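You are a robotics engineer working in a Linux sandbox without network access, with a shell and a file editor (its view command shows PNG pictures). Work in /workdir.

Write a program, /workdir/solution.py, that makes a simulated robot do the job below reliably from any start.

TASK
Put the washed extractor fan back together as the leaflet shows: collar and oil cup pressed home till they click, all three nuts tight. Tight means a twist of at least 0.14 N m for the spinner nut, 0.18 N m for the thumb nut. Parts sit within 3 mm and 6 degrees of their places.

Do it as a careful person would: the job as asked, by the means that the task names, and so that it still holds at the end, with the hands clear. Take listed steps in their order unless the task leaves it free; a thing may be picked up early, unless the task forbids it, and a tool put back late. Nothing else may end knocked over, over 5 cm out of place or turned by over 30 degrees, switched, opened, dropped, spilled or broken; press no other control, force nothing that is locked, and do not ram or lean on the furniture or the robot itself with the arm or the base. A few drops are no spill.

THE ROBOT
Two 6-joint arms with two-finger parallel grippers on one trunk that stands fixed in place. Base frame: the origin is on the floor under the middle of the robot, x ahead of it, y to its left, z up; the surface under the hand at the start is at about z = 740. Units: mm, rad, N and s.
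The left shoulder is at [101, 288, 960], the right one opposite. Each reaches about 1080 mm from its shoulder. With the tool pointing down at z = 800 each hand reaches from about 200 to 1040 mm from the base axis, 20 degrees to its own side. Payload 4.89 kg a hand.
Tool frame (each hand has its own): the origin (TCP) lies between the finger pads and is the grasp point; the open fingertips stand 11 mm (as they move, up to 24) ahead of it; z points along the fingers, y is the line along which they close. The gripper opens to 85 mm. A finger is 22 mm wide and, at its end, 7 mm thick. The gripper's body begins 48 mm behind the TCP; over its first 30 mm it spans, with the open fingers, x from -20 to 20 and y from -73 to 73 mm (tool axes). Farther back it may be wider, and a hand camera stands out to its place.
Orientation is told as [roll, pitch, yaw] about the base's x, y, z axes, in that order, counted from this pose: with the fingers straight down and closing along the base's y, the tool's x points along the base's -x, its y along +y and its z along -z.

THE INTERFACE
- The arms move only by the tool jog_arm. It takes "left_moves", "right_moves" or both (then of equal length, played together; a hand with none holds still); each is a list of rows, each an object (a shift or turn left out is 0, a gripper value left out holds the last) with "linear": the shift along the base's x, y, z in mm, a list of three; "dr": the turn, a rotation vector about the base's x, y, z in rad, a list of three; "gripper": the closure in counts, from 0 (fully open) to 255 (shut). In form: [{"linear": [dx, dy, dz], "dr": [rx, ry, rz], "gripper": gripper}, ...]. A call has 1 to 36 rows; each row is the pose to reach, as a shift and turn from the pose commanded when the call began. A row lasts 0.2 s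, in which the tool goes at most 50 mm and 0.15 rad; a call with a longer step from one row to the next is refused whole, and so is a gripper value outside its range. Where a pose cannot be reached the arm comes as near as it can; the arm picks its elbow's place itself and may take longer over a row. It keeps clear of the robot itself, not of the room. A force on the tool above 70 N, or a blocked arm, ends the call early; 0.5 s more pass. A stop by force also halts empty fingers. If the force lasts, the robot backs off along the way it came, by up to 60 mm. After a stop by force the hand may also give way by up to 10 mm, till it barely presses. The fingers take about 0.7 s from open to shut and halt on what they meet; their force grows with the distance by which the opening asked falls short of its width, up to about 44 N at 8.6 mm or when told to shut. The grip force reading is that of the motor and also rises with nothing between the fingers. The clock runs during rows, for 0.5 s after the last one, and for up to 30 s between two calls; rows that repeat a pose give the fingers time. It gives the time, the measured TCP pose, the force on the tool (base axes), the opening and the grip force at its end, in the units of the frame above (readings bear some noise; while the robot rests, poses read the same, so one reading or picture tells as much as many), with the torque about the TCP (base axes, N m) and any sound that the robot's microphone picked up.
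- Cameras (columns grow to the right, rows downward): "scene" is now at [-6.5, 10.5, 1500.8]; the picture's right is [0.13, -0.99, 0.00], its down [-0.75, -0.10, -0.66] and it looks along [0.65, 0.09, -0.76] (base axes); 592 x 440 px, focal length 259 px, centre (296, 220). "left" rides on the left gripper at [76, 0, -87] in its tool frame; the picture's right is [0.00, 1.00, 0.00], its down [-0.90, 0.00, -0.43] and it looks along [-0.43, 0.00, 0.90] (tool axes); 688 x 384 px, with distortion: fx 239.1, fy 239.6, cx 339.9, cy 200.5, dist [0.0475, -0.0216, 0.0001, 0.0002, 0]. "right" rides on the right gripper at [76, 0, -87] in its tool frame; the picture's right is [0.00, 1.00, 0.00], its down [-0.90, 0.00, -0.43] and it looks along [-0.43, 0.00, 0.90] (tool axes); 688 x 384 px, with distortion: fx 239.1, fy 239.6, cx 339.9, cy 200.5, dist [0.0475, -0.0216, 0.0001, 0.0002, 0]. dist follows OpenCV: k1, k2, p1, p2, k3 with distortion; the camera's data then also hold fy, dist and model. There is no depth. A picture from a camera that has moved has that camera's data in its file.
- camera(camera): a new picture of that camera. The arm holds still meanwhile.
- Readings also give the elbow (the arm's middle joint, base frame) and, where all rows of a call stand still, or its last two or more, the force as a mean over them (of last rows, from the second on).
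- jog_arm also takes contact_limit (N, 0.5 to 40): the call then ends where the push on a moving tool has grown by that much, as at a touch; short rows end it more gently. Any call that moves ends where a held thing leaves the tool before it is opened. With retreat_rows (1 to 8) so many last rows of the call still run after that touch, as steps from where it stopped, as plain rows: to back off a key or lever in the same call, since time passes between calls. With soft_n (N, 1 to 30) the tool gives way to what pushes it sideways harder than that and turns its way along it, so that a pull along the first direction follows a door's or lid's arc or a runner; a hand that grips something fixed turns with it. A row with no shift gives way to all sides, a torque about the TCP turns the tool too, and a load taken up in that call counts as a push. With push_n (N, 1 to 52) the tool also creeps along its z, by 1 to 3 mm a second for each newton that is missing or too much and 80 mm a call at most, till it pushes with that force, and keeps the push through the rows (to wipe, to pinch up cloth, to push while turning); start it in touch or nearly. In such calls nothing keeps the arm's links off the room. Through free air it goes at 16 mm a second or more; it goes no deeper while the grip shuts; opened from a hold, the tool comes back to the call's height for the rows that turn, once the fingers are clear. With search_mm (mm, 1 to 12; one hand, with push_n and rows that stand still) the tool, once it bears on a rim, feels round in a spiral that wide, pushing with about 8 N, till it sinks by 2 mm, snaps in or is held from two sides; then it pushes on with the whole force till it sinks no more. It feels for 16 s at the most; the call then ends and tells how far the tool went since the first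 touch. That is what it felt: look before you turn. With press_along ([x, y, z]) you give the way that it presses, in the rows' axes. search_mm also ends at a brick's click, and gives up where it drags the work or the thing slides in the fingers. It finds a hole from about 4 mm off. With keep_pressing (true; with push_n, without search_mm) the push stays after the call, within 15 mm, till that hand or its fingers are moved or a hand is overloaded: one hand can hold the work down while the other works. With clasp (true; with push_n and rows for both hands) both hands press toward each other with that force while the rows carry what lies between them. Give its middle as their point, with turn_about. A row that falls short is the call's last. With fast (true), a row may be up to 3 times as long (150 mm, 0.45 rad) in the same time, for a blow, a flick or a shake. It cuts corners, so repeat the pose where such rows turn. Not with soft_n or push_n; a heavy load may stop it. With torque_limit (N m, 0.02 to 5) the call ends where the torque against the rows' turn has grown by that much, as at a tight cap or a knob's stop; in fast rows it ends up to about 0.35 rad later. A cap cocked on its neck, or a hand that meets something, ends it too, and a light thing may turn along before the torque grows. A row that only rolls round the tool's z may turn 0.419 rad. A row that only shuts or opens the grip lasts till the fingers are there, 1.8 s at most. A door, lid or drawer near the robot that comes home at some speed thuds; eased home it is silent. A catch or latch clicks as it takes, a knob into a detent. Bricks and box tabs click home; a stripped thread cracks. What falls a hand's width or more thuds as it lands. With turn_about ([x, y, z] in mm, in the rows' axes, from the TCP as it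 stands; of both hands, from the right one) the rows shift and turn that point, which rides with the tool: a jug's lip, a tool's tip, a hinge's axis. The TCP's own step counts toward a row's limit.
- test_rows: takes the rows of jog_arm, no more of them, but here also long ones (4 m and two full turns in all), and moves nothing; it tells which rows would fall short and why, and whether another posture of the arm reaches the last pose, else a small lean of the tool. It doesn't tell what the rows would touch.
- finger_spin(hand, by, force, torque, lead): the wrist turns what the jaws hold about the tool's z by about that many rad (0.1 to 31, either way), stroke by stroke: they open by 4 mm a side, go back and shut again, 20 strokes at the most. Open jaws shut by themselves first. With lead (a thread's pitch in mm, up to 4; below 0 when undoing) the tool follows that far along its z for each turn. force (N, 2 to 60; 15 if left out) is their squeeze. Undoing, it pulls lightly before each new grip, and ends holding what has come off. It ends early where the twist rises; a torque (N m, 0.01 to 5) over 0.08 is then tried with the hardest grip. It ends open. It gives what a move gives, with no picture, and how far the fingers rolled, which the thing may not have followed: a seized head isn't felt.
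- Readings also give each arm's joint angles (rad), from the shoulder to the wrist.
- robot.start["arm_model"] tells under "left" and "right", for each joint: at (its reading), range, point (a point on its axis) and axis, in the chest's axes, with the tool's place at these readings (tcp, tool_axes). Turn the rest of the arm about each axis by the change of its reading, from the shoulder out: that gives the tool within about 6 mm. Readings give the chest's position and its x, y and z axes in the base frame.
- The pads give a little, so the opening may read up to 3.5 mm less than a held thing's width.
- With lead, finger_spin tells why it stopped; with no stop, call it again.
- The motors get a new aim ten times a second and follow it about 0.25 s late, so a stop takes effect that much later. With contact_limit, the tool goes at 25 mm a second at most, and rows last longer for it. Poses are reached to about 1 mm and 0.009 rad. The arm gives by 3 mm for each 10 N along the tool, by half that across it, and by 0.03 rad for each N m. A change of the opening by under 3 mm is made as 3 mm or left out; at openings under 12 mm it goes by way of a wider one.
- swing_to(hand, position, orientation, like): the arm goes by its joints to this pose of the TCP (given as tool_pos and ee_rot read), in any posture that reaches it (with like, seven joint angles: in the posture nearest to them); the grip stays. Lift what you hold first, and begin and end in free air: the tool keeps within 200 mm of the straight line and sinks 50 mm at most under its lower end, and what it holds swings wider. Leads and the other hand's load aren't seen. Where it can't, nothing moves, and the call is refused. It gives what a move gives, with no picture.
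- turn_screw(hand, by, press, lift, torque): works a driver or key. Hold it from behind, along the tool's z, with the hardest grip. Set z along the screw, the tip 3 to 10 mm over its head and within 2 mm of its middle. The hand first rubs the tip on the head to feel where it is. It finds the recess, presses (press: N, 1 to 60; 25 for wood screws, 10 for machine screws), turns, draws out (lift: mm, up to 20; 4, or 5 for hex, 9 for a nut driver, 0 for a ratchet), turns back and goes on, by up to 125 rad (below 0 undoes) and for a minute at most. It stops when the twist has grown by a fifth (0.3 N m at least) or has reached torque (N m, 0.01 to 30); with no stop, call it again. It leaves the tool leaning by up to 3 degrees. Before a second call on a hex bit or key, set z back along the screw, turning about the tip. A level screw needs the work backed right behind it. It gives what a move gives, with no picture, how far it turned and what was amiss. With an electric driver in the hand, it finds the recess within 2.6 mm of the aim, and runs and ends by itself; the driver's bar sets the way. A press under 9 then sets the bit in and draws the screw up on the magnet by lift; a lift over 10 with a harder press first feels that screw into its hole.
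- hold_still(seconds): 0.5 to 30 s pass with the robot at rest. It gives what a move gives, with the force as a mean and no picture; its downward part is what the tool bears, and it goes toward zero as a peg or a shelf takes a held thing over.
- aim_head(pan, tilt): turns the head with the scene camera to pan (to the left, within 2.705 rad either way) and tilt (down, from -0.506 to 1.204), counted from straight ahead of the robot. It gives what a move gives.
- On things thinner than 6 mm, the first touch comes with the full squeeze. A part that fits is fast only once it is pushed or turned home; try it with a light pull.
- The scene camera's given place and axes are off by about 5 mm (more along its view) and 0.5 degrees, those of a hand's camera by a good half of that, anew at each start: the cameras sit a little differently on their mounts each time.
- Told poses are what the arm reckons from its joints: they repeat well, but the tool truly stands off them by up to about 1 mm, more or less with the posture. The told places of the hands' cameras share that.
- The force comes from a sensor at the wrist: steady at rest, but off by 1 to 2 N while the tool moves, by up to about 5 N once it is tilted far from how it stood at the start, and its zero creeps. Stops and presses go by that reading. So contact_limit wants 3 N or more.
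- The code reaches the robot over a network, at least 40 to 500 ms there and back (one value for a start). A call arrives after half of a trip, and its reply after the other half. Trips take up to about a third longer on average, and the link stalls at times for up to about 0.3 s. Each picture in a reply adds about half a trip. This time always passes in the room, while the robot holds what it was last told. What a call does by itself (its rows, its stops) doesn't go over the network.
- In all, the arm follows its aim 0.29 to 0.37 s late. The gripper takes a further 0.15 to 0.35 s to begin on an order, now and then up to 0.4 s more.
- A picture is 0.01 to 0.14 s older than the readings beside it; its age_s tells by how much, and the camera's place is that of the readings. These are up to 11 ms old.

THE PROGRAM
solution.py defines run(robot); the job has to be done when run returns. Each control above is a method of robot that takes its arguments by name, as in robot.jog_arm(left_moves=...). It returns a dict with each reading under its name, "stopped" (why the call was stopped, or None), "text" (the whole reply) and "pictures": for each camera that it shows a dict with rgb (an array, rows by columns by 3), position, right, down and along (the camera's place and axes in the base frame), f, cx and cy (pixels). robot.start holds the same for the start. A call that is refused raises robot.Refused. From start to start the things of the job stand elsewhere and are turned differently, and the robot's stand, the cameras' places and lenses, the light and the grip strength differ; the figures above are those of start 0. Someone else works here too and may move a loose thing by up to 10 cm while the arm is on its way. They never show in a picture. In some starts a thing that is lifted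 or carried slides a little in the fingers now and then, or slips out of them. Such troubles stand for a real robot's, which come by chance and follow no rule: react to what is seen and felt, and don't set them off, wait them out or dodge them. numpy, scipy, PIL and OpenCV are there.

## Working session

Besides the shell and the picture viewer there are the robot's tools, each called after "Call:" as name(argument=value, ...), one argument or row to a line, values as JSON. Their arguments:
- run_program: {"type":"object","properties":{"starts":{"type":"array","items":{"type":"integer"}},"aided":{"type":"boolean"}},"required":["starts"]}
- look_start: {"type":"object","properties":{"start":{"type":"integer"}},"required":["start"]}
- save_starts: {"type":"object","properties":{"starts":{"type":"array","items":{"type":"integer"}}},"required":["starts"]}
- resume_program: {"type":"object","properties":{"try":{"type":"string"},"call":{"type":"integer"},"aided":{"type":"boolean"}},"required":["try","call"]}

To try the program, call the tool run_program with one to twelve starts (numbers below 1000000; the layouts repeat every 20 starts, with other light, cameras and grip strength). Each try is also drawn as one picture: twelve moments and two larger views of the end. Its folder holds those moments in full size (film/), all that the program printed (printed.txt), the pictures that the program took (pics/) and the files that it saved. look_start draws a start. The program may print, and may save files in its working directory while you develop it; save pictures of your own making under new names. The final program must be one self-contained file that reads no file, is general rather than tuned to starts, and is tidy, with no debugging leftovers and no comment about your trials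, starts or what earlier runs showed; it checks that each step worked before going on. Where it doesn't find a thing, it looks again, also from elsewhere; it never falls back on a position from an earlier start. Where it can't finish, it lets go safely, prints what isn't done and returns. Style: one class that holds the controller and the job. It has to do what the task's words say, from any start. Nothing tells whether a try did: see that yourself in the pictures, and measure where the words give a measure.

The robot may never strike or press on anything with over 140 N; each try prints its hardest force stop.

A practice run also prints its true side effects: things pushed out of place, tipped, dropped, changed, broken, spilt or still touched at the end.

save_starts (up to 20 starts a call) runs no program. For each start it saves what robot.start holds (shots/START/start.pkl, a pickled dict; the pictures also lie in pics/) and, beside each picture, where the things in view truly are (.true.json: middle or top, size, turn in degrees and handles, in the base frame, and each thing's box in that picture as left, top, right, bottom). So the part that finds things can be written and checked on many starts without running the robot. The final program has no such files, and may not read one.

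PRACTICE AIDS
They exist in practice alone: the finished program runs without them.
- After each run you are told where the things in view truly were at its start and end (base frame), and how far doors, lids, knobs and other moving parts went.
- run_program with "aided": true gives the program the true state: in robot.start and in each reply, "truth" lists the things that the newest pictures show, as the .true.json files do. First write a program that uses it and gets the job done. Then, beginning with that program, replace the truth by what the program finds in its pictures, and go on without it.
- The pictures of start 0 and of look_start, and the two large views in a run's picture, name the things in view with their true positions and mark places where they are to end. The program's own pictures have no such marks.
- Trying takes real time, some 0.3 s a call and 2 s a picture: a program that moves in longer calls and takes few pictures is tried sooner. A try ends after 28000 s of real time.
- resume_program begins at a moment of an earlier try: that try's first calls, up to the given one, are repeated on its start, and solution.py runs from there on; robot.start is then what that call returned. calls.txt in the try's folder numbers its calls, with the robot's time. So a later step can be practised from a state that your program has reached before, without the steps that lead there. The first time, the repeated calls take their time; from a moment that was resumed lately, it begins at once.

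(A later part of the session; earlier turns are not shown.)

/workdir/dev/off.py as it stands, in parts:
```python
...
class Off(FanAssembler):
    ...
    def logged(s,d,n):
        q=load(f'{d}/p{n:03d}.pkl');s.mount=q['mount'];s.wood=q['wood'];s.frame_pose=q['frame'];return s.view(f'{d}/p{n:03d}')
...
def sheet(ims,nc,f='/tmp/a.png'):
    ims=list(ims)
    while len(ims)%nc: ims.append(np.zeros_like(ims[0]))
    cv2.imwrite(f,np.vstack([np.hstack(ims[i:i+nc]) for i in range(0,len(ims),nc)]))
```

```bash
cd /workdir && cat dev/src/c_arms.py dev/src/d_find.py
```

```text
    # ------------------------------------------------------------------ arms

    def reading(self, hand, name):
        return self.state[f'{hand}_{name}']

    def command(self, name, **arguments):
        self.state = getattr(self.robot, name)(**arguments)
        self.clicked |= any(sound in str(self.state.get('heard')) for sound in ('snap', 'click'))
        return self.state.get('stopped') or ''

    def position(self, hand):
        """The TCP as the hand's camera reckons it, so that it agrees with what that camera measures."""
        return self.reading(hand, 'tool_pos') + self.offset[hand]

    def angles(self, hand):
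        """Roll, pitch and yaw of the tool, the yaw counted as the wrist is wound."""
        roll, pitch, yaw = self.reading(hand, 'ee_rot')
        joints = self.reading(hand, 'joint angles')
        return np.array([roll, pitch, yaw + 2 * np.pi * round((joints[0] - joints[-1] - yaw) / (2 * np.pi))])

    @staticmethod
    def tip_lead(opening):
        """How far the fingertips stand ahead of the TCP."""
        return 11 + 57 * (np.sqrt(1 - (0.636 - (85 - opening) / 114) ** 2) - 0.772)

    @staticmethod
    def counts(opening):
        return int(round(255 * (1 - opening / 85)))

    def move(self, hand, xy=None, z=None, yaw=None, opening=None, step=35.0, touch=None):
        """Moves the upright tool in a straight line. With touch it ends at that force and says if it did."""
        start, begin = self.position(hand), self.angles(hand)
        shift = np.r_[start[:2] if xy is None else xy[:2], start[2] if z is None else z] - start
        turn = np.array([0.0, 0.0, begin[2] if yaw is None else yaw]) - begin
        count = int(np.clip(np.ceil(max(np.linalg.norm(shift) / step, np.linalg.norm(turn) / 0.14)), 1, 35))
        rows = []
        for share in np.minimum(np.arange(1, count + 2) / count, 1):
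            rotation = Rotation.from_euler('xyz', begin + share * turn) * Rotation.from_euler('xyz', begin).inv()
            rows.append({'linear': (share * shift).tolist(), 'dr': rotation.as_rotvec().tolist()})
        if opening is not None:
            rows[0]['gripper'] = self.counts(opening)
        stopped = self.command('jog_arm', **{f'{hand}_moves': rows}, **({'contact_limit': touch} if touch else {}))
        if stopped and (not touch or 'left the tool' in stopped):
            raise RuntimeError(stopped)
        if not stopped and np.linalg.norm(self.position(hand) - start - shift) > 6:
            raise RuntimeError(f'the {hand} hand fell short of its aim')
        return bool(stopped)

    def stand(self, hand, rows=1, opening=None, **options):
        """Rows without a shift: to work the fingers or to push."""
        row = {'linear': [0.0, 0.0, 0.0]} if opening is None else {'gripper': self.counts(opening)}
        return self.command('jog_arm', **{f'{hand}_moves': [row] * rows}, **options)

    def push(self, hand, force, **options):
        """Pushes along the tool and eases off again, so that the arm does not spring when the fingers open."""
        self.stand(hand, 12, push_n=force, **options)
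        self.stand(hand, 10, push_n=2)

    def face_ahead(self, hand, yaw=0.0):
        """Turns a wound wrist most of the way to a yaw, so that one move does the rest."""
        if abs(self.angles(hand)[2] - yaw) > 2.0:
            self.move(hand, yaw=(self.angles(hand)[2] + yaw) / 2)

    def travel(self, hand, xy, z=TRAVEL_HEIGHT, yaw=0.0, opening=None):
        """Goes up, across and down. Long ways sideways are made on the robot's side, clear of the leaflet."""
        start = self.position(hand)
        if start[2] < min(z, TRAVEL_HEIGHT) - 3:
            self.move(hand, z=min(z, TRAVEL_HEIGHT))
        self.face_ahead(hand, yaw)
        high = max(z, min(start[2], TRAVEL_HEIGHT))
        if abs(xy[1] - start[1]) > 60 and abs(xy[0] - start[0]) > 30 and max(start[0], xy[0]) > self.safe_depth():
            corner = (xy[0], start[1]) if xy[0] < start[0] else (start[0], xy[1])
            self.move(hand, corner, high)
        self.move(hand, xy, high, yaw, opening)
        if high > z:
            self.move(hand, xy, z)

    def safe_depth(self):
        """Nothing tall stands nearer to the robot than the frame's middle."""
        return np.inf if self.frame_pose is None else self.frame_pose[0]

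    def park(self, hand):
        spot = np.multiply(PARKING, [1, SIDES[hand]])
        if np.linalg.norm(self.position(hand)[:2] - spot) > 10:
            self.travel(hand, spot, TRAVEL_HEIGHT + 90)

    def use(self, hand):
        """Clears the work area for one hand."""
        self.park('left' if hand == 'right' else 'right')

    def reaches(self, hand, xy):
        shift = np.r_[xy[:2], TRAVEL_HEIGHT] - self.position(hand)
        text = self.robot.test_rows(**{f'{hand}_moves': [{'linear': shift.tolist()}]})['text']
        return 'fall short' not in text

    def hand_for(self, *places):
        """A hand that reaches all the places, by preference the one on the side of the first."""
        hands = sorted(SIDES, key=lambda hand: -SIDES[hand] * places[0][1])
        return next((hand for hand in hands if all(self.reaches(hand, xy) for xy in places)), None)
    # ------------------------------------------------------------------ finding things

    def work_grid(self, step=2.5):
        poses = self.grid(WORK_AREA.mean(0), np.ptp(WORK_AREA, axis=0).max() / 2, step, TABLE)
        return poses[((poses[:, :2] > WORK_AREA[0]) & (poses[:, :2] < WORK_AREA[1])).all(1)]

    def overview(self):
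        """Pictures of the whole work area from both hands, from other spots each time."""
        views = []
        for hand in SIDES:
            self.park(hand)
        for x, y in SURVEY_SPOTS[self.surveys % len(SURVEY_SPOTS)]:
            for hand, side in SIDES.items():
                self.travel(hand, (x, side * y), SURVEY_HEIGHT, opening=85)
                views.append(self.look(hand))
        self.surveys += 1
        return views

    def find_frame(self):
        """Finds the frame anywhere on the table and returns the pictures in which it did."""
        known = self.frame_pose
        for _ in SURVEY_SPOTS:
            self.frame_pose = None
            views = self.overview()
            covered = self.is_mounted(self.guard)
            found = self.search(views, self.guard if covered else self.frame,
                                self.work_grid() + [0, 0, covered * FRAME_HEIGHT, 0, 0, 0])
            if found and found[0][0] > 0.35:
                yaws = np.radians(np.arange(-45, 45)) + (0 if known is None else known[5])
                poses = self.yawed(np.r_[found[0][1][:2], TABLE, 0, 0, 0], yaws)
                self.frame_pose = poses[self.match(views, self.frame_edges, poses).argmax()]
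                return views
        self.frame_pose = known
        raise RuntimeError('the frame was not found')

    def measure_frame(self, hand):
        """Measures the frame from above; on a hand's first visit also how its camera sits. Returns the last view."""
        self.use(hand)
        first = hand not in self.calibrated
        outline = np.vstack([self.frame_edges] + [self.frame.outline] * (not self.is_mounted(self.guard)))
        for _ in range(2):
            views = []
            for yaw in (-1.1, 1.1, 0.0) if first else (0.0,):
                self.travel(hand, self.frame_pose[:3] - 25 * self.heading(yaw), TRAVEL_HEIGHT + 35, yaw, 85)
                views.append(self.look(hand))
            pose = self.fit(views, outline, self.frame_pose, [10, 10, 0, 0, 0, 0.05], (8.0, 4.0, 2.0, 1.5), first)
            if self.match(views, outline, pose[None])[0] > 0.5:
                if first and not self.is_mounted(self.cup):
                    ring = np.vstack([self.rim(r, self.cup.mouth, 24, centre=RING_PLACE) for r in (15.7, 19.5)])
                    poses = self.yawed(pose, pose[5] + np.arange(4) * np.pi / 2)
                    pose = poses[self.match(views, ring, poses).argmax()]
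                self.frame_pose = pose
                self.calibrated.add(hand)
                return views[-1]
            self.mount[hand] *= not first
            self.find_frame()
            self.use(hand)
        raise RuntimeError('the frame could not be measured')

    def is_mounted(self, part):
        return any(done is part for done, _ in self.mounted)

    def home(self, part, place):
        """The pose of a part that is seated at a place of the frame."""
        xy = self.frame_pose[:2] + self.turned(place, self.frame_pose[5])
        return np.r_[xy, TABLE + part.seat, 0.0, 0.0, self.frame_pose[5]]

    def beside_frame(self, poses):
        local = self.turned(poses[:, :2] - self.frame_pose[:2], -self.frame_pose[5])
        return poses[np.abs(local).max(1) > FRAME_HALF + 8]

    def list_guesses(self, views, parts):
        """Notes for each part the places where it may stand, the likeliest first."""
        poses = self.beside_frame(self.work_grid())
        for part in parts:
            found = self.search(views, part, poses)
            found = [(score, pose) for score, pose in found if score > 0.7 * found[0][0]]
            if part is self.collar:
                found = sorted(((score - self.best_near(views, self.thumb_nut, pose, 5.0, 2.5)[0], pose)
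                                for score, pose in found), key=lambda item: -item[0])
            part.guesses = [pose for _, pose in found]

    def best_near(self, views, part, pose, span, step):
        poses = self.grid(pose, span, step, pose[2])
        poses[:, 3:] = pose[3:]
        scores = self.match(views, part.outline, poses)
        return scores.max(), poses[scores.argmax()]

    def with_lugs(self, view, pose, yaws):
        """The guard's pose with the yaw at which ribs and lugs fit best."""
        poses = self.yawed(pose, yaws)
        return poses[self.match([view], self.guard_details, poses).argmax()]

    def refine(self, view, part, pose, held=False):
        """Measures a part that should be within a few mm of a pose; None if it is not there."""
        pose, outline = self.best_near([view], part, pose, 6.0, 0.6)[1], part.outline
        spread = [3.0, 3.0, 1.0 * held, 0.0, 0.0, 0.0]
        if part is self.guard:
            pose = self.with_lugs(view, pose, pose[5] + np.radians(np.arange(-20, 20.1, 0.5)))
            outline = np.vstack([outline, self.guard_details])
            spread[3:] = 0.02 * held, 0.02 * held, 0.03
        pose = self.fit([view], outline, pose, spread)
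        return pose if self.match([view], outline, pose[None])[0] > 0.28 else None

    def spot(self, hand, part, guess):
        """Looks down on a guess and returns the pose of the part nearest to it, or None."""
        self.use(hand)
        self.travel(hand, guess, opening=part.width + 18)
        view = self.look(hand)
        found = self.search([view], part, self.beside_frame(self.grid(guess, 120.0, 1.25, TABLE)))
        found = [pose for score, pose in found if score > max(0.28, 0.6 * found[0][0])]
        if not found:
            return None
        pose = min(found, key=lambda pose: np.linalg.norm(pose[:2] - guess[:2]))
        if part is self.guard:
            pose = self.with_lugs(view, pose, np.radians(np.arange(0, 180, 0.75)))
        return self.refine(view, part, pose)
```

```bash
cd /workdir && cat dev/src/e_job.py; cat dev/src/wrap.py 2>/dev/null || cat dev/wrap.py; cat dev/off.py
```

```text
    # ------------------------------------------------------------------ room for the hand

    def skyline(self, points, ignore, margin):
        """The height of the known things within a margin of each point; the one at ignore is left out."""
        local = self.turned(points - self.frame_pose[:2], -self.frame_pose[5])
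        heights = TABLE + FRAME_HEIGHT * (np.abs(local).max(-1) < FRAME_HALF + margin)
        posts = [(self.home(self.collar, place)[:2], radius, TABLE + top) for place, radius, top in
                 (((0, 0), 4, self.collar.mouth), (RING_PLACE, 20, self.cup.mouth),
                  (STUD_PLACE, 4, self.guard.mouth), (-STUD_PLACE, 4, self.guard.mouth))]
        standing = [(part, self.home(part, place)) for part, place in self.mounted]
        standing += [(part, pose) for part in self.parts for pose in part.guesses[:2 if part is self.thumb_nut else 1]
                     if np.linalg.norm(pose[:2] - ignore[:2]) > 15]
        for part, pose in standing:
            steps = {'guard': ((24, 68), (68, 53), (79, 42), (88, 25)), 'propeller': ((20, 32), (73, 19))}
            posts += [(pose[:2], radius, pose[2] + top) for radius, top in steps.get(part.name, [(part.radius, part.height)])]
        for centre, radius, top in posts:
            heights = np.maximum(heights, top * (np.linalg.norm(points - centre, axis=-1) < radius + margin))
        return heights

    def room(self, part, pose, yaw):
        """The gap in mm, up to 12, between other things and the open hand that is about to grip a part."""
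        opening = part.width + 18
        body = [(x, side * min(opening / 2 + 8 + 0.5 * max(rise - 12, 0), 73) * share, rise)
                for rise in range(0, 91, 10) for x in np.array([-1, 0, 1]) * (11 if rise < 35 else 20)
                for side in (-1, 1) for share in (0.7, 1.0)]
        body += [(CAMERA_PLACE[0] + x, y, CAMERA_PLACE[2]) for x in (-22, 0, 22) for y in (-25, 0, 25)]
        body = np.array(body)
        points, heights = pose[:2] + self.turned(body[:, :2], yaw), pose[2] + part.tips + body[:, 2]
        return sum((self.skyline(points, pose, margin) < heights).all() for margin in range(0, 13, 2)) * 2

    def grip_yaw(self, part, pose):
        """The yaw nearest to straight ahead that leaves the hand room. For the guard it splits the turn."""
        if part is self.guard:
            turn = (self.frame_pose[5] - pose[5] + np.pi / 2) % np.pi - np.pi / 2
            return (self.frame_pose[5] - turn / 2 + np.pi / 4) % (np.pi / 2) - np.pi / 4 - turn / 2
        return max(np.radians(np.arange(-110, 111, 5)), key=lambda yaw: self.room(part, pose, yaw) - abs(yaw))

    # ------------------------------------------------------------------ handling

    def reach_of(self, part):
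        """The height of the TCP over the underside of a gripped part."""
        return part.tips + self.tip_lead(part.width)

    def holds(self, hand, part):
        return abs(self.reading(hand, 'grip_width') - part.width) < 3.5

    def take(self, hand, part, pose):
        """Comes down on a part, looking on the way, and grips it. Returns its pose, or None if it has gone."""
        yaw = self.grip_yaw(part, pose)
        grip_z = pose[2] + self.reach_of(part)
        self.travel(hand, pose, yaw=yaw, opening=part.width + 18)
        self.move(hand, pose, grip_z + part.height - part.tips + 12, yaw, step=20.0)
        for last in (False, True):
            view = self.look(hand)
            pose = self.refine(view, part, pose)
            if pose is None:
                return None
            if self.move(hand, pose, grip_z, yaw, step=4.0, touch=None if last else 6):
                if self.position(hand)[2] > grip_z + 2:
                    return None
        self.stand(hand, opening=0)
        if not self.holds(hand, part):
            raise RuntimeError(f'the fingers missed the {part.name}')
        return pose

    def fetch(self, part, place):
        """Finds a part and grips it. Returns the hand and the pose in which the part stood."""
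        for _ in range(12):
            if not part.guesses:
                self.list_guesses(self.overview(), [part])
                continue
            guess = part.guesses.pop(0)
            hand = self.hand_for(guess, self.home(part, place))
            if hand is None:
                continue
            self.measure_frame(hand)
            for _ in range(3):
                guess = self.spot(hand, part, guess)
                if guess is None:
                    break
                pose = self.take(hand, part, guess)
                if pose is not None:
                    return hand, pose
        raise RuntimeError(f'the {part.name} was not found')

    def carry(self, hand, part, xy, yaw):
        """Takes a gripped part over everything on the table to above a point."""
        clear = max(self.collar.mouth, *(done.seat + done.height for done, _ in self.mounted), 0) + 10
        self.travel(hand, xy, TABLE + clear + self.reach_of(part), yaw)

    def line_up(self, hand, part, goal, grip):
        """Brings a gripped part, as the camera sees it, to just over its pin or ring.

        grip is the part's yaw in the fingers. Returns how far the TCP is over the part's underside.
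        """
        height = TABLE + part.mouth + 4
        self.move(hand, goal, height + self.reach_of(part), step=8.0)
        for _ in range(5):
            view = self.look(hand)
            yaw = self.angles(hand)[2]
            pose = self.refine(view, part, np.r_[view.tcp - self.reach_of(part) * UP, 0, 0, yaw + grip], held=True)
            if pose is None or not self.holds(hand, part):
                raise RuntimeError(f'the {part.name} does not sit well in the fingers')
            grip = pose[5] - yaw
            turn = ((goal[5] - pose[5] + np.pi / 2) % np.pi - np.pi / 2) * (part is self.guard)
            miss = goal[:2] - pose[:2]
            if np.linalg.norm(miss) < 0.35 and abs(turn) < 0.004:
                break
            self.move(hand, view.tcp[:2] + miss, view.tcp[2], yaw + turn, step=3.0)
        return view.tcp[2] - pose[2]

    def lower(self, hand, part, goal, reach):
        """Lowers a lined-up part until it bears on its seat, or a nut on its thread."""
        def height():
            return self.position(hand)[2] - reach

        self.clicked = False
        self.move(hand, z=goal[2] + reach - 2, step=4.0, touch=5)
        limit = TABLE + part.mouth - 2 if part.twist else goal[2] + 3
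        if height() > limit:
            self.push(hand, 10, search_mm=5)
        if height() > limit or not self.holds(hand, part):
            raise RuntimeError(f'the {part.name} did not go on')

    def press_home(self, hand, part):
        for extra in (0, 6, 12):
            self.push(hand, part.press + extra)
            if self.clicked:
                return
        raise RuntimeError(f'the {part.name} did not click')

    def tighten(self, hand, part):
        self.stand(hand, 5, push_n=5)
        for _ in range(5):
            if 'twist' in self.command('finger_spin', hand=hand, by=31, force=15, torque=part.twist, lead=1.25):
                return
        raise RuntimeError(f'the {part.name} did not come tight')

    def let_go(self, hand, part):
        self.stand(hand, opening=part.width + 16)
        self.move(hand, z=TRAVEL_HEIGHT, step=20.0)

    def install(self, part, place):
        hand, origin = self.fetch(part, place)
        goal, yaw = self.home(part, place), self.angles(hand)[2]
        turn = (goal[5] - origin[5] + np.pi / 2) % np.pi - np.pi / 2 if part is self.guard else -yaw
        self.carry(hand, part, goal, yaw + turn)
        reach = self.line_up(hand, part, goal, origin[5] - yaw)
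        self.lower(hand, part, goal, reach)
        if part.press:
            self.press_home(hand, part)
        if part.twist:
            self.tighten(hand, part)
        self.let_go(hand, part)
        self.mounted.append((part, place))

    # ------------------------------------------------------------------ the job

    def run(self):
        views = self.find_frame()
        for hand in SIDES:
            self.measure_frame(hand)
        self.list_guesses(views, self.parts)
        shaft = np.zeros(2)
        for part, place in ((self.collar, shaft), (self.propeller, shaft), (self.spinner, shaft), (self.cup, RING_PLACE),
                            (self.guard, shaft), (self.thumb_nut, STUD_PLACE), (self.thumb_nut, -STUD_PLACE)):
            self.install(part, place)
        for hand in SIDES:
            self.park(hand)


def run(robot):
    FanAssembler(robot).run()


# ---- dev wrapper
import pickle as _pk, time as _time, traceback as _tb
np.set_printoptions(suppress=True, precision=1, linewidth=200)
_LOG = open('log.txt', 'w'); _ALL = open('all.txt', 'w')
_NAMES = {'collar': 'shaft collar', 'propeller': 'fan propeller', 'guard': 'fan guard', 'frame': 'fan frame'}
def _log(*a): print(*a, file=_LOG, flush=True)
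def _short(v):
    if isinstance(v, SimpleNamespace): return getattr(v, 'name', 'view')
    if isinstance(v, np.ndarray) and v.shape == (6,): return str(np.r_[v[:3], np.degrees(v[3:])])
    if isinstance(v, (tuple, list)): return '(' + ' '.join(_short(u) for u in v[:6]) + ')'
    if isinstance(v, (float, np.floating)): return '%.2f' % v
    return str(v)
class _Spy:
    def __init__(s, robot):
        s.r = robot; s.start = robot.start; s.last = robot.start; s.n = 0; s.calls = 0; s.truth = []; s.Refused = robot.Refused; s.job = None
    def __getattr__(s, name):
        def f(**k):
            s.calls += 1
            d = getattr(s.r, name)(**k)
            if name == 'camera':
                h = k['camera']; s.n += 1; s.truth = d.get('truth', []); j = s.job
                _pk.dump({'pic': d['pictures'][h], 'truth': s.truth, 'hand': h, 'w': s.last.get(h + '_grip_width'), 'tcp': s.last.get(h + '_tool_pos'),
                          'mount': dict(j.mount), 'wood': dict(j.wood), 'frame': j.frame_pose}, open('p%03d.pkl' % s.n, 'wb'))
            elif 'left_tool_pos' in d:
                s.last = d; h = k.get('hand') or ('left' if 'left_moves' in k else 'right')
                o = {a: b for a, b in k.items() if 'moves' not in a and a != 'hand'}
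                print(s.calls, name, o, str(k.get(h + '_moves', [''])[-1])[:0], np.array(k.get(h + '_moves', [{}])[-1].get('linear', [])), d['time'], h, d[h + '_tool_pos'], d[h + '_ee_rot'], d[h + '_ft_force'], d[h + '_moment'], d[h + '_grip_width'], d.get('stopped'), d.get('heard'), file=_ALL, flush=True)
                if o or d.get('stopped') or d.get('heard'):
                    _log('      #%d %s t%.0f' % (s.calls, name, d['time']), o, d[h + '_tool_pos'], d[h + '_ee_rot'], 'F', d[h + '_ft_force'], 'w', d[h + '_grip_width'], str(d.get('stopped')).replace('the force on the tool changed by as much as was asked', 'touch').split(';')[0][:150], d.get('heard'), d.get('fingers rolled', ''))
                if d.get('heard') in ('thud', 'crack') or 'left the tool' in str(d.get('stopped')): print('EVENT', d['time'], d.get('heard'), str(d.get('stopped'))[:80])
            return d
        return f
def _trace(name):
    f = getattr(FanAssembler, name)
    def g(self, *a, **k):
        spy = self.robot
        try: r = f(self, *a, **k)
        except RuntimeError as e:
            _log('   #%d p%d' % (spy.calls, spy.n), name, _short(a), 'RAISED', e); raise
        extra = ''
        if name == 'refine' and r is not None:
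            T = [t for t in spy.truth if t['name'] == _NAMES.get(a[1].name, a[1].name)]
            extra = 'score %.2f intool %s' % (self.match([a[0]], a[1].outline, r[None])[0], (r[:3] - a[0].tcp) @ a[0].tool)
            if T:
                t = min(T, key=lambda t: np.hypot(*(t['centre'][:2] - r[:2])))
                extra += ' err %s yaw %.1f tilt %s' % (np.r_[r[:2] - t['centre'][:2], r[2] - t['foot_top_z'][0]], (np.degrees(r[5]) - t['yaw'] + 90) % 180 - 90, t['tilt'])
        if name == 'measure_frame':
            T = [t for t in spy.truth if t['name'] == 'fan frame']
            extra = _short(self.frame_pose) + ' %.2f' % self.match([r], self.frame_edges, self.frame_pose[None])[0] + (' err %s' % (self.frame_pose[:2] - T[0]['centre'][:2]) if T else '') + ' off %s' % self.offset[a[0]]
        if name == 'list_guesses': extra = ' '.join(p.name + str([g[:2].round().tolist() for g in p.guesses]) for p in a[1])
        _log('   #%d p%d t%.0f' % (spy.calls, spy.n, spy.last['time']), name, _short([x for x in a if not isinstance(x, (np.ndarray, list))]), '->', _short(r), extra)
        return r
    setattr(FanAssembler, name, g)
for _n in ('find_frame', 'measure_frame', 'list_guesses', 'refine', 'spot', 'grip_yaw', 'take', 'fetch', 'line_up', 'lower', 'press_home', 'tighten', 'install', 'set_down', 'confirm', 'recover', 'stand_up', 'hunt'):
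    if hasattr(FanAssembler, _n): _trace(_n)
def run(robot):
    spy = _Spy(robot); spy.job = FanAssembler(spy); t0 = _time.process_time()
    if '_scenario' in globals(): _scenario(spy.job, spy)
    try: spy.job.run()
    except Exception: print(_tb.format_exc()[-700:])
    _log('cpu', _time.process_time() - t0)
import sys,pickle,glob,time,numpy as np,cv2
np.set_printoptions(suppress=True,linewidth=220,precision=2)
src=''.join(open(f).read()+('\n' if 'a_head' not in f else '') for f in sorted(glob.glob('/workdir/dev/src/*.py')))
ns={};exec(src,ns);globals().update({k:v for k,v in ns.items() if not k.startswith('__')})
def load(f): return pickle.load(open(f,'rb'))
class Off(FanAssembler):
    def __init__(s):
        s.robot=s;s.wood={};s.offset={};s.mounted=[];s.mount={h:np.zeros(6) for h in('left','right')};s.frame_pose=None;s.describe()
    def camera(s,camera): return {'pictures':{camera:s.d['pic']}}
    def reading(s,h,n): return s.w if n=='grip_width' else np.zeros(3)
    def view(s,f,w=85):
        s.d=load(f+'.pkl');s.w=s.d.get('w',w);v=s.look(s.d['hand']);v.truth=s.d['truth'];v.rgb=s.d['pic']['rgb'];return v
    def logged(s,d,n):
        q=load(f'{d}/p{n:03d}.pkl');s.mount=q['mount'];s.wood=q['wood'];s.frame_pose=q['frame'];return s.view(f'{d}/p{n:03d}')
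    def things(s): return {'fan frame':s.frame,'shaft collar':s.collar,'fan propeller':s.propeller,'spinner nut':s.spinner,'oil cup':s.cup,'fan guard':s.guard,'thumb nut':s.thumb_nut}
    def draw(s,v,outline,pose,k=3,half=60):
        im=cv2.resize(v.rgb,None,fx=k,fy=k,interpolation=cv2.INTER_CUBIC);p,n,ok=s.trace(v,outline,pose[None])
        for u in p[ok]: cv2.circle(im,tuple((((u+.5)*k-.5)*16).astype(int).tolist()),14,(255,0,0),-1,cv2.LINE_AA,4)
        u=(np.clip(p[0].mean(0),0,[687,383])*k).astype(int);h=half*k
        return np.pad(im,((h,h),(h,h),(0,0)))[u[1]:u[1]+2*h,u[0]:u[0]+2*h][::-1,::-1,::-1].copy()
def sheet(ims,nc,f='/tmp/a.png'):
    ims=list(ims)
    while len(ims)%nc: ims.append(np.zeros_like(ims[0]))
    cv2.imwrite(f,np.vstack([np.hstack(ims[i:i+nc]) for i in range(0,len(ims),nc)]))
```

View /workdir/start0/pics/000_scene.png

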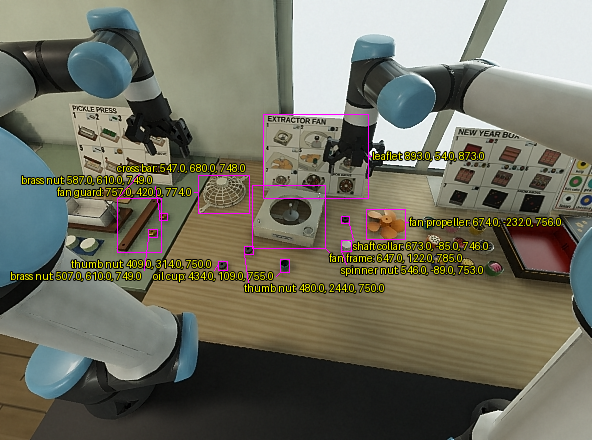

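```bash
cd /workdir && ls runs/015_start1 | head -100 | tr '\n' ' '; cat dev/t5.py; cat dev/sc1.py; grep -E "refine|line_up|take" runs/015_start1/log.txt | cut -c1-190 | tail -50
```

```text
all.txt calls.txt film film.png log.txt p001.pkl p002.pkl p003.pkl p004.pkl p005.pkl p006.pkl p007.pkl p008.pkl p009.pkl p010.pkl p011.pkl p012.pkl p013.pkl p014.pkl p015.pkl p016.pkl p017.pkl p018.pkl p019.pkl p020.pkl p021.pkl p022.pkl p023.pkl p024.pkl p025.pkl p026.pkl p027.pkl p028.pkl p029.pkl p030.pkl p031.pkl p032.pkl p033.pkl p034.pkl p035.pkl p036.pkl p037.pkl p038.pkl p039.pkl p040.pkl p041.pkl p042.pkl p043.pkl p044.pkl p045.pkl p046.pkl p047.pkl p048.pkl p049.pkl p050.pkl p051.pkl p052.pkl p053.pkl p054.pkl p055.pkl p056.pkl p057.pkl p058.pkl p059.pkl p060.pkl p061.pkl p062.pkl p063.pkl p064.pkl p065.pkl p066.pkl p067.pkl pics printed.txt solution.py from off import *
o=Off();d='../runs/015_start1';ims=[]
for n,th in ((19,o.collar),(31,o.spinner),(36,o.cup),(53,o.thumb_nut),(54,o.thumb_nut),(63,o.thumb_nut)):
    v=o.logged(d,n);p=np.r_[v.tcp-o.reach_of(th)*UP-[0,0,.5],0,0,0]
    ims.append(o.draw(v,th.outline,p,5,48))
    G=np.tile(p,(25,1));G[:,0]+=np.arange(-6,6.1,.5);print(n,o.match([v],th.outline,G))
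sheet(ims,3)
def _scenario(j,spy):
    r=spy.r
    def show(d): print({k:v for k,v in d.items() if k.startswith('right_') and k[6:] in('tool_pos','ft_force','grip_width','mean force')},d['stopped'],[l for l in d['text'].split('\n') if 'command' in l or 'push' in l])
    show(r.start)
    show(r.jog_arm(right_moves=[{'linear':[0,0,0]}]*10,push_n=32))
    show(r.jog_arm(right_moves=[{'linear':[0,0,0]}]*3))
    show(r.jog_arm(right_moves=[{'linear':[0,0,3]}]*3))
    show(r.jog_arm(right_moves=[{'linear':[0,0,0]}]*10,push_n=32))
    show(r.jog_arm(right_moves=[{'linear':[0,0,0]}]*10,push_n=2))
    show(r.jog_arm(right_moves=[{'linear':[0,0,0]}]*6,soft_n=1))
    show(r.jog_arm(right_moves=[{'gripper':130}]))
    raise SystemExit
   #77 p24 t135 refine (view propeller) -> [643.1 -15.8 832.    0.    0.   -0.4] score 0.54 intool [  0.8  -0.1 -43.7] err [-1.9 -1.8 -0. ] yaw 46.6 tilt 0
   #79 p25 t136 refine (view propeller) -> [643.1 -15.8 832.    0.    0.   -0.4] score 0.54 intool [  0.8  -0.1 -43.7] err [-1.9 -1.8 -0. ] yaw 46.6 tilt 0
   #81 p26 t138 refine (view propeller) -> [642.3 -15.7 832.4   0.    0.   -0.4] score 0.54 intool [  1.4  -0.1 -44.1] err [-1.7 -1.7 -0.6] yaw 46.6 tilt 0
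   #81 p26 t138 line_up (right propeller -0.00) -> 44.15 
   #90 p28 t149 refine (view spinner nut) -> [486.6 -93.8 740.    0.    0.    0. ] score 0.67 intool [  -1.2    0.6 -170.1] err [-1.4  0.2  0. ] yaw -15.0 tilt 0
   #93 p29 t153 refine (view spinner nut) -> [486.4 -94.  740.    0.    0.    0. ] score 0.59 intool [  0.3   0.1 -60.3] err [-1.6 -0.   0. ] yaw -15.0 tilt 0
   #95 p30 t156 refine (view spinner nut) -> [486.3 -93.8 740.    0.    0.    0. ] score 0.67 intool [ -0.3   0.3 -28.4] err [-1.7  0.2  0. ] yaw -15.0 tilt 0
   #97 p30 t160 take (right spinner nut) -> [486.3 -93.8 740.    0.    0.    0. ] 
   #101 p31 t165 refine (view spinner nut) -> [642.6 -15.6 832.2   0.    0.    0.5] score 0.45 intool [ -0.1  -0.2 -30.1] err [-0.4 -0.6  0.2] yaw -14.5 tilt 0
   #101 p31 t165 line_up (right spinner nut 0.00) -> 30.14 
   #114 p33 t347 refine (view oil cup) -> [ 487.  -196.4  740.     0.     0.     0. ] score 0.64 intool [  -0.3   -1.2 -170.4] err [-1.  -0.4  0. ] yaw 67.0 tilt 0
   #117 p34 t351 refine (view oil cup) -> [ 487.  -196.3  740.     0.     0.     0. ] score 0.63 intool [  0.8   0.5 -65.7] err [-1.  -0.3  0. ] yaw 67.0 tilt 0
   #119 p35 t354 refine (view oil cup) -> [ 487.4 -195.9  740.     0.     0.     0. ] score 0.55 intool [  0.    0.4 -37.9] err [-0.6  0.1  0. ] yaw 67.0 tilt 0
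   #121 p35 t357 take (right oil cup) -> [ 487.4 -195.9  740.     0.     0.     0. ] 
   #126 p36 t366 refine (view oil cup) -> [736.1 -94.  814.1   0.    0.    0. ] score 0.53 intool [ -1.5   0.  -35.4] err [-1.9  0.   2.1] yaw 68.0 tilt 1
   #128 p37 t367 refine (view oil cup) -> [737.  -93.9 814.1   0.    0.    0. ] score 0.55 intool [ -1.6   0.  -35.4] err [-2.   0.1  2.1] yaw 68.0 tilt 1
   #130 p38 t369 refine (view oil cup) -> [738.5 -92.8 814.    0.    0.    0. ] score 0.55 intool [ -1.    0.  -35.7] err [-1.5  0.2  2. ] yaw 68.0 tilt 0
   #132 p39 t370 refine (view oil cup) -> [736.7 -94.  814.2   0.    0.    0. ] score 0.54 intool [ -1.6   0.  -35.3] err [-2.3 -0.   2.2] yaw 68.0 tilt 1
   #134 p40 t372 refine (view oil cup) -> [738.1 -93.9 813.9   0.    0.    0. ] score 0.55 intool [ -1.5   0.  -35.4] err [-1.9  0.1  1.9] yaw 68.0 tilt 0
   #135 p40 t373 line_up (right oil cup 0.00) -> 35.41 
   #151 p42 t412 refine (view guard) -> [781.6 282.9 740.    0.    0.   65.4] score 0.91 intool [   1.6   -0.  -169.5] err [-0.4 -0.1  0. ] yaw 0.4 tilt 0
   #154 p43 t417 refine (view guard) -> [781.6 282.7 740.    0.    0.   65.6] score 0.86 intool [   0.3   -0.1 -101.8] err [-0.4 -0.3  0. ] yaw 0.6 tilt 0
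   #156 p44 t419 refine (view guard) -> [781.4 282.4 740.    0.    0.   65.7] score 0.67 intool [ -0.   -0.3 -77.8] err [-0.6 -0.6  0. ] yaw 0.7 tilt 0
   #158 p44 t423 take (left guard) -> [781.4 282.4 740.    0.    0.   65.7] 
   #163 p45 t431 refine (view guard) -> [645.  -15.1 823.2  -0.1  -0.2   6.2] score 0.68 intool [  1.8  -0.2 -79. ] err [ 1.  -0.1 -0.8] yaw 0.2 tilt 0
   #165 p46 t433 refine (view guard) -> [641.2 -15.  825.    0.7  -0.4   5.6] score 0.63 intool [  0.2   0.  -76.8] err [-0.8  0.   2. ] yaw 0.6 tilt 0
   #167 p47 t434 refine (view guard) -> [644.9 -15.9 822.6  -0.   -0.2   5.7] score 0.67 intool [  1.9  -0.2 -79.1] err [ 0.9  0.1 -0.4] yaw 0.7 tilt 0
   #169 p48 t436 refine (view guard) -> [642.7 -15.1 823.    0.   -0.1   6.1] score 0.70 intool [  1.7  -0.2 -78.9] err [ 0.7 -0.1 -0. ] yaw 0.1 tilt 0
   #171 p49 t438 refine (view guard) -> [643.1 -14.9 823.2   0.4  -0.5   5.7] score 0.68 intool [  1.7  -0.2 -79.1] err [ 1.1 -0.9  0.2] yaw 0.7 tilt 0
   #172 p49 t439 line_up (left guard 0.01) -> 79.06 
   #181 p51 t450 refine (view thumb nut) -> [407.6 165.1 740.    0.    0.    0. ] score 0.48 intool [   2.    -1.6 -170.2] err [ 0.6 -0.9  0. ] yaw 52.0 tilt 0
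   #184 p52 t454 refine (view thumb nut) -> [407.  165.4 740.    0.    0.    0. ] score 0.48 intool [ -0.5   0.1 -54.6] err [ 0.  -0.6  0. ] yaw 52.0 tilt 0
   #186 p53 t457 refine (view thumb nut) -> [406.8 165.3 740.    0.    0.    0. ] score 0.45 intool [ -0.4   0.6 -27.6] err [-0.2 -0.7  0. ] yaw 52.0 tilt 0
   #188 p53 t460 take (left thumb nut) -> [406.8 165.3 740.    0.    0.    0. ] 
   #193 p54 t469 refine (view thumb nut) -> [727.4  83.5 819.3   0.    0.    0. ] score 0.38 intool [  3.9  -0.2 -32.3] err [ 3.4 -0.5 -4.7] yaw 51.0 tilt 1
   #195 p55 t470 refine (view thumb nut) -> [721.2  83.2 822.    0.    0.    0. ] score 0.40 intool [  1.4  -0.3 -29.6] err [ 1.2 -0.8 -2. ] yaw 51.0 tilt 1
   #197 p56 t472 refine (view thumb nut) -> [725.9  83.4 819.1   0.    0.    0. ] score 0.36 intool [  4.   -0.2 -32.4] err [ 3.9 -0.6 -4.9] yaw 51.0 tilt 1
   #199 p57 t474 refine (view thumb nut) -> [721.1  83.1 822.1   0.    0.    0. ] score 0.41 intool [  1.3  -0.2 -29.5] err [ 1.1 -0.9 -1.9] yaw 51.0 tilt 1
   #201 p58 t475 refine (view thumb nut) -> [723.3  83.8 822.9   0.    0.    0. ] score 0.38 intool [  0.6  -0.4 -28.7] err [ 0.3 -0.2 -1.1] yaw 51.0 tilt 1
   #202 p58 t476 line_up (left thumb nut 0.00) -> 28.70 
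   #216 p60 t658 refine (view thumb nut) -> [440.2  82.8 740.    0.    0.    0. ] score 0.49 intool [  -0.3    0.5 -170.4] err [ 0.2 -0.2  0. ] yaw -13.0 tilt 0
   #219 p61 t662 refine (view thumb nut) -> [439.8  82.8 740.    0.    0.    0. ] score 0.48 intool [ -0.7   0.4 -54.7] err [-0.2 -0.2  0. ] yaw -13.0 tilt 0
   #221 p62 t664 refine (view thumb nut) -> [439.6  83.  740.    0.    0.    0. ] score 0.47 intool [ -0.2  -0.5 -28. ] err [-0.4 -0.   0. ] yaw -13.0 tilt 0
   #223 p62 t668 take (left thumb nut) -> [439.6  83.  740.    0.    0.    0. ] 
   #227 p63 t674 refine (view thumb nut) -> [ 570.3 -114.1  816.8    0.     0.     0.5] score 0.35 intool [  6.5  -0.1 -34.4] err [ 5.3 -0.1 -6.2] yaw -13.5 tilt 1
   #229 p64 t676 refine (view thumb nut) -> [ 562.1 -114.   817.8    0.     0.     0.5] score 0.38 intool [  5.8   0.  -33.3] err [ 5.1 -0.  -5.2] yaw -13.5 tilt 1
   #231 p65 t678 refine (view thumb nut) -> [ 551.7 -114.4  822.1    0.     0.     0.5] score 0.33 intool [ -5.4  -0.5 -29. ] err [-6.3 -0.4 -1.9] yaw -13.5 tilt 1
   #233 p66 t680 refine (view thumb nut) -> [ 574.8 -113.7  817.9    0.     0.     0.5] score 0.31 intool [  5.6   0.1 -33. ] err [ 4.8  0.3 -5.1] yaw -13.5 tilt 1
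   #235 p67 t682 refine (view thumb nut) -> [ 564.2 -115.1  817.1    0.     0.     0.5] score 0.37 intool [  6.2  -0.1 -34.1] err [ 5.2 -0.1 -5.9] yaw -13.5 tilt 1
   #236 p67 t684 line_up (left thumb nut 0.01) -> 34.03 
```

```bash
cd /workdir && ls runs/010_start1 runs/011_start2 | head -60 | tr '\n' ' '; cat dev/t4.py; cat dev/m2.py | head -70; grep -c . runs/011_start2/log.txt 2>/dev/null
```

```text
runs/010_start1: 0done.pkl 0grip.pkl 0hover.pkl 0lift.pkl 0near.pkl 0open.pkl 0over.pkl 1done.pkl 1grip.pkl 1hover.pkl 1lift.pkl 1near.pkl 1open.pkl 1over.pkl 2done.pkl 2grip.pkl 2hover.pkl 2lift.pkl 2near.pkl 2open.pkl 2over.pkl 3done.pkl 3grip.pkl 3hover.pkl 3lift.pkl 3near.pkl 3open.pkl 3over.pkl 4grip.pkl 4hover.pkl 4lift.pkl 4open.pkl 4over.pkl calls.txt film film.png lost.pkl pics printed.txt solution.py  runs/011_start2: 0_0open0.pkl 0_0open25.pkl 0_0open50.pkl 0back.pkl 0down.pkl 0grip.pkl 0lift.pkl 0over.pkl 1_0open0.pkl 1_0open25.pkl 1_0open50.pkl 1back.pkl 1down.pkl 1grip.pkl 1lift.pkl 1over.pkl 2_0open0.pkl from off import *
CAL=load('cal.pk')
for d in CAL:
    o=Off();o.mount,o.wood,o.frame_pose=CAL[d];T=load(d+'/truth.pk');print(d[-7:],end=' ')
    for n,f in (('shaft collar','collar0'),('thumb nut','thumb0'),('thumb nut','thumb1')):
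        v=o.view(f'{d}/{f}',55);c=v.tcp
        r=[]
        for th in (o.collar,o.thumb_nut):
            G=o.grid(c,5,.7,TABLE);r.append(o.match([v],th.outline,G).max())
        print(f,np.array(r),end=' ')
    V=[o.view(f'{d}/{n}') for n in('sL0','sR0','sL1','sR1')]
    for t in T:
        if t['name'] in('shaft collar','thumb nut'):
            G=o.grid(np.array(t['centre']),5,2.5,TABLE);print(t['name'][:2],np.array([o.match(V,th.outline,G).max() for th in (o.collar,o.thumb_nut)]),end=' ')
        if t['name']=='fan propeller':
            print('P',[(s.round(2),np.linalg.norm(p[:2]-t['centre'][:2]).round()) for s,p in o.search(V,o.propeller,o.grid(np.array(t['centre']),120,2.5,TABLE))[:2]].__repr__().replace('np.float64',''),end=' ')
    v=o.view(f'{d}/guard0',55);t=[t for t in T if t['name']=='fan guard'][0];p=o.search([v],o.guard,o.grid(v.tcp,8,1,TABLE))[0][1]
    Y=o.yawed(p,np.radians(np.arange(0,180,.75)));out=np.vstack([o.guard_ribs(),o.guard_lugs()]);m=o.match([v],out,Y);b=m.argmax()
    q=o.fit([v],np.vstack([out,o.guard.outline]),Y[b],[3,3,0,0,0,.03])
    print('G %.2f %.2f'%(m[b],m[np.abs((Y[:,5]-Y[b,5]+np.pi/2)%np.pi-np.pi/2)>.2].max()),((np.degrees(q[5])-t['yaw']+90)%180-90).round(1))
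from fit0 import *
V=[viatcp(load(f'../runs/003_start0/f{i}.pkl'),'right') for i in range(9)]
def model(x,P):
    cx,cy,yaw,z,h,r=x
    L=[]
    for k in range(4):
        R=Rot.from_euler('z',k*np.pi/2).as_matrix();L.append(line(R@[h,-100,z],R@[h,100,z],30))
    L.append(circle((0,0),z,r,80))
    X,T=cat(L);R=Rot.from_euler('z',np.radians(yaw)).as_matrix()
    return X@R.T+[cx,cy,0],T@R.T
x,obs=fit(V,model,[647,122,-97,800,110,77.5])
mr=x[:6]
G=[viatcp(load(f'../runs/003_start0/g{i}.pkl'),'left') for i in range(8)]
def gm(x,P):
    cx,cy,yaw,zk,rk,zl,d,rl,rh=x
    e=np.array([np.cos(np.radians(yaw)),np.sin(np.radians(yaw))]);c=np.array([cx,cy])
    return cat([circle(c,zk,rk,60),circle(c+d*e,zl,rl,20,np.radians(yaw)-1.8,np.radians(yaw)+1.8),circle(c-d*e,zl,rl,20,np.radians(yaw)+np.pi-1.8,np.radians(yaw)+np.pi+1.8),circle(c+d*e,zl,rh,16),circle(c-d*e,zl,rh,16)])
x,obs=fit(G,gm,[757,420,152,808,21,744,127.3,12,4.5],rngs=(4,3,2,2,1.5))
ims=[]
for z,half in ((808,40),(744,145)):
    ims.append(np.hstack([grid(ortho(corr(G[i],x[:6]),x[6:8],z,half,half/240,np.radians(x[8])),half,half/240,10) for i in (0,1,3,5)]))
ims.append(np.hstack([draw(corr(G[i],x[:6]),gm(x[6:],0)[0],2,([757,420,770],120)) for i in (0,1,3,5)]))
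save('/tmp/a.png',np.vstack(ims))
for n,c,z,r,rh in (('prop',(674,-232),772,19,4),('prop2',(674,-232),772,19,4),('collar',(673,-85),752,14,4.5),('spin',(546,-89),765,16,0),('cup',(434,109),770,15,13),('thumb',(480,244),760,13,4)):
    P=corr(viatcp(load(f'../runs/002_start0/{n}.pkl'),'right'),mr)
    print(n)
    fit([P],lambda x,P:cat([circle(x[:2],z,x[2])]+([circle(x[:2],z,x[3],20)] if rh else [])),[*c,r,rh],rngs=(3,1.5),mw=100)
```

```bash
cd /workdir/dev && cat > t6.py <<'E'
from off import *
o=Off();d='../runs/015_start1';ims=[]
for n in (11,14,27,32):
    v=o.logged(d,n);ims.append(v.rgb[::-1,::-1,::-1])
sheet(ims,2)
E
python t6.py
```

```text
(no output)
```

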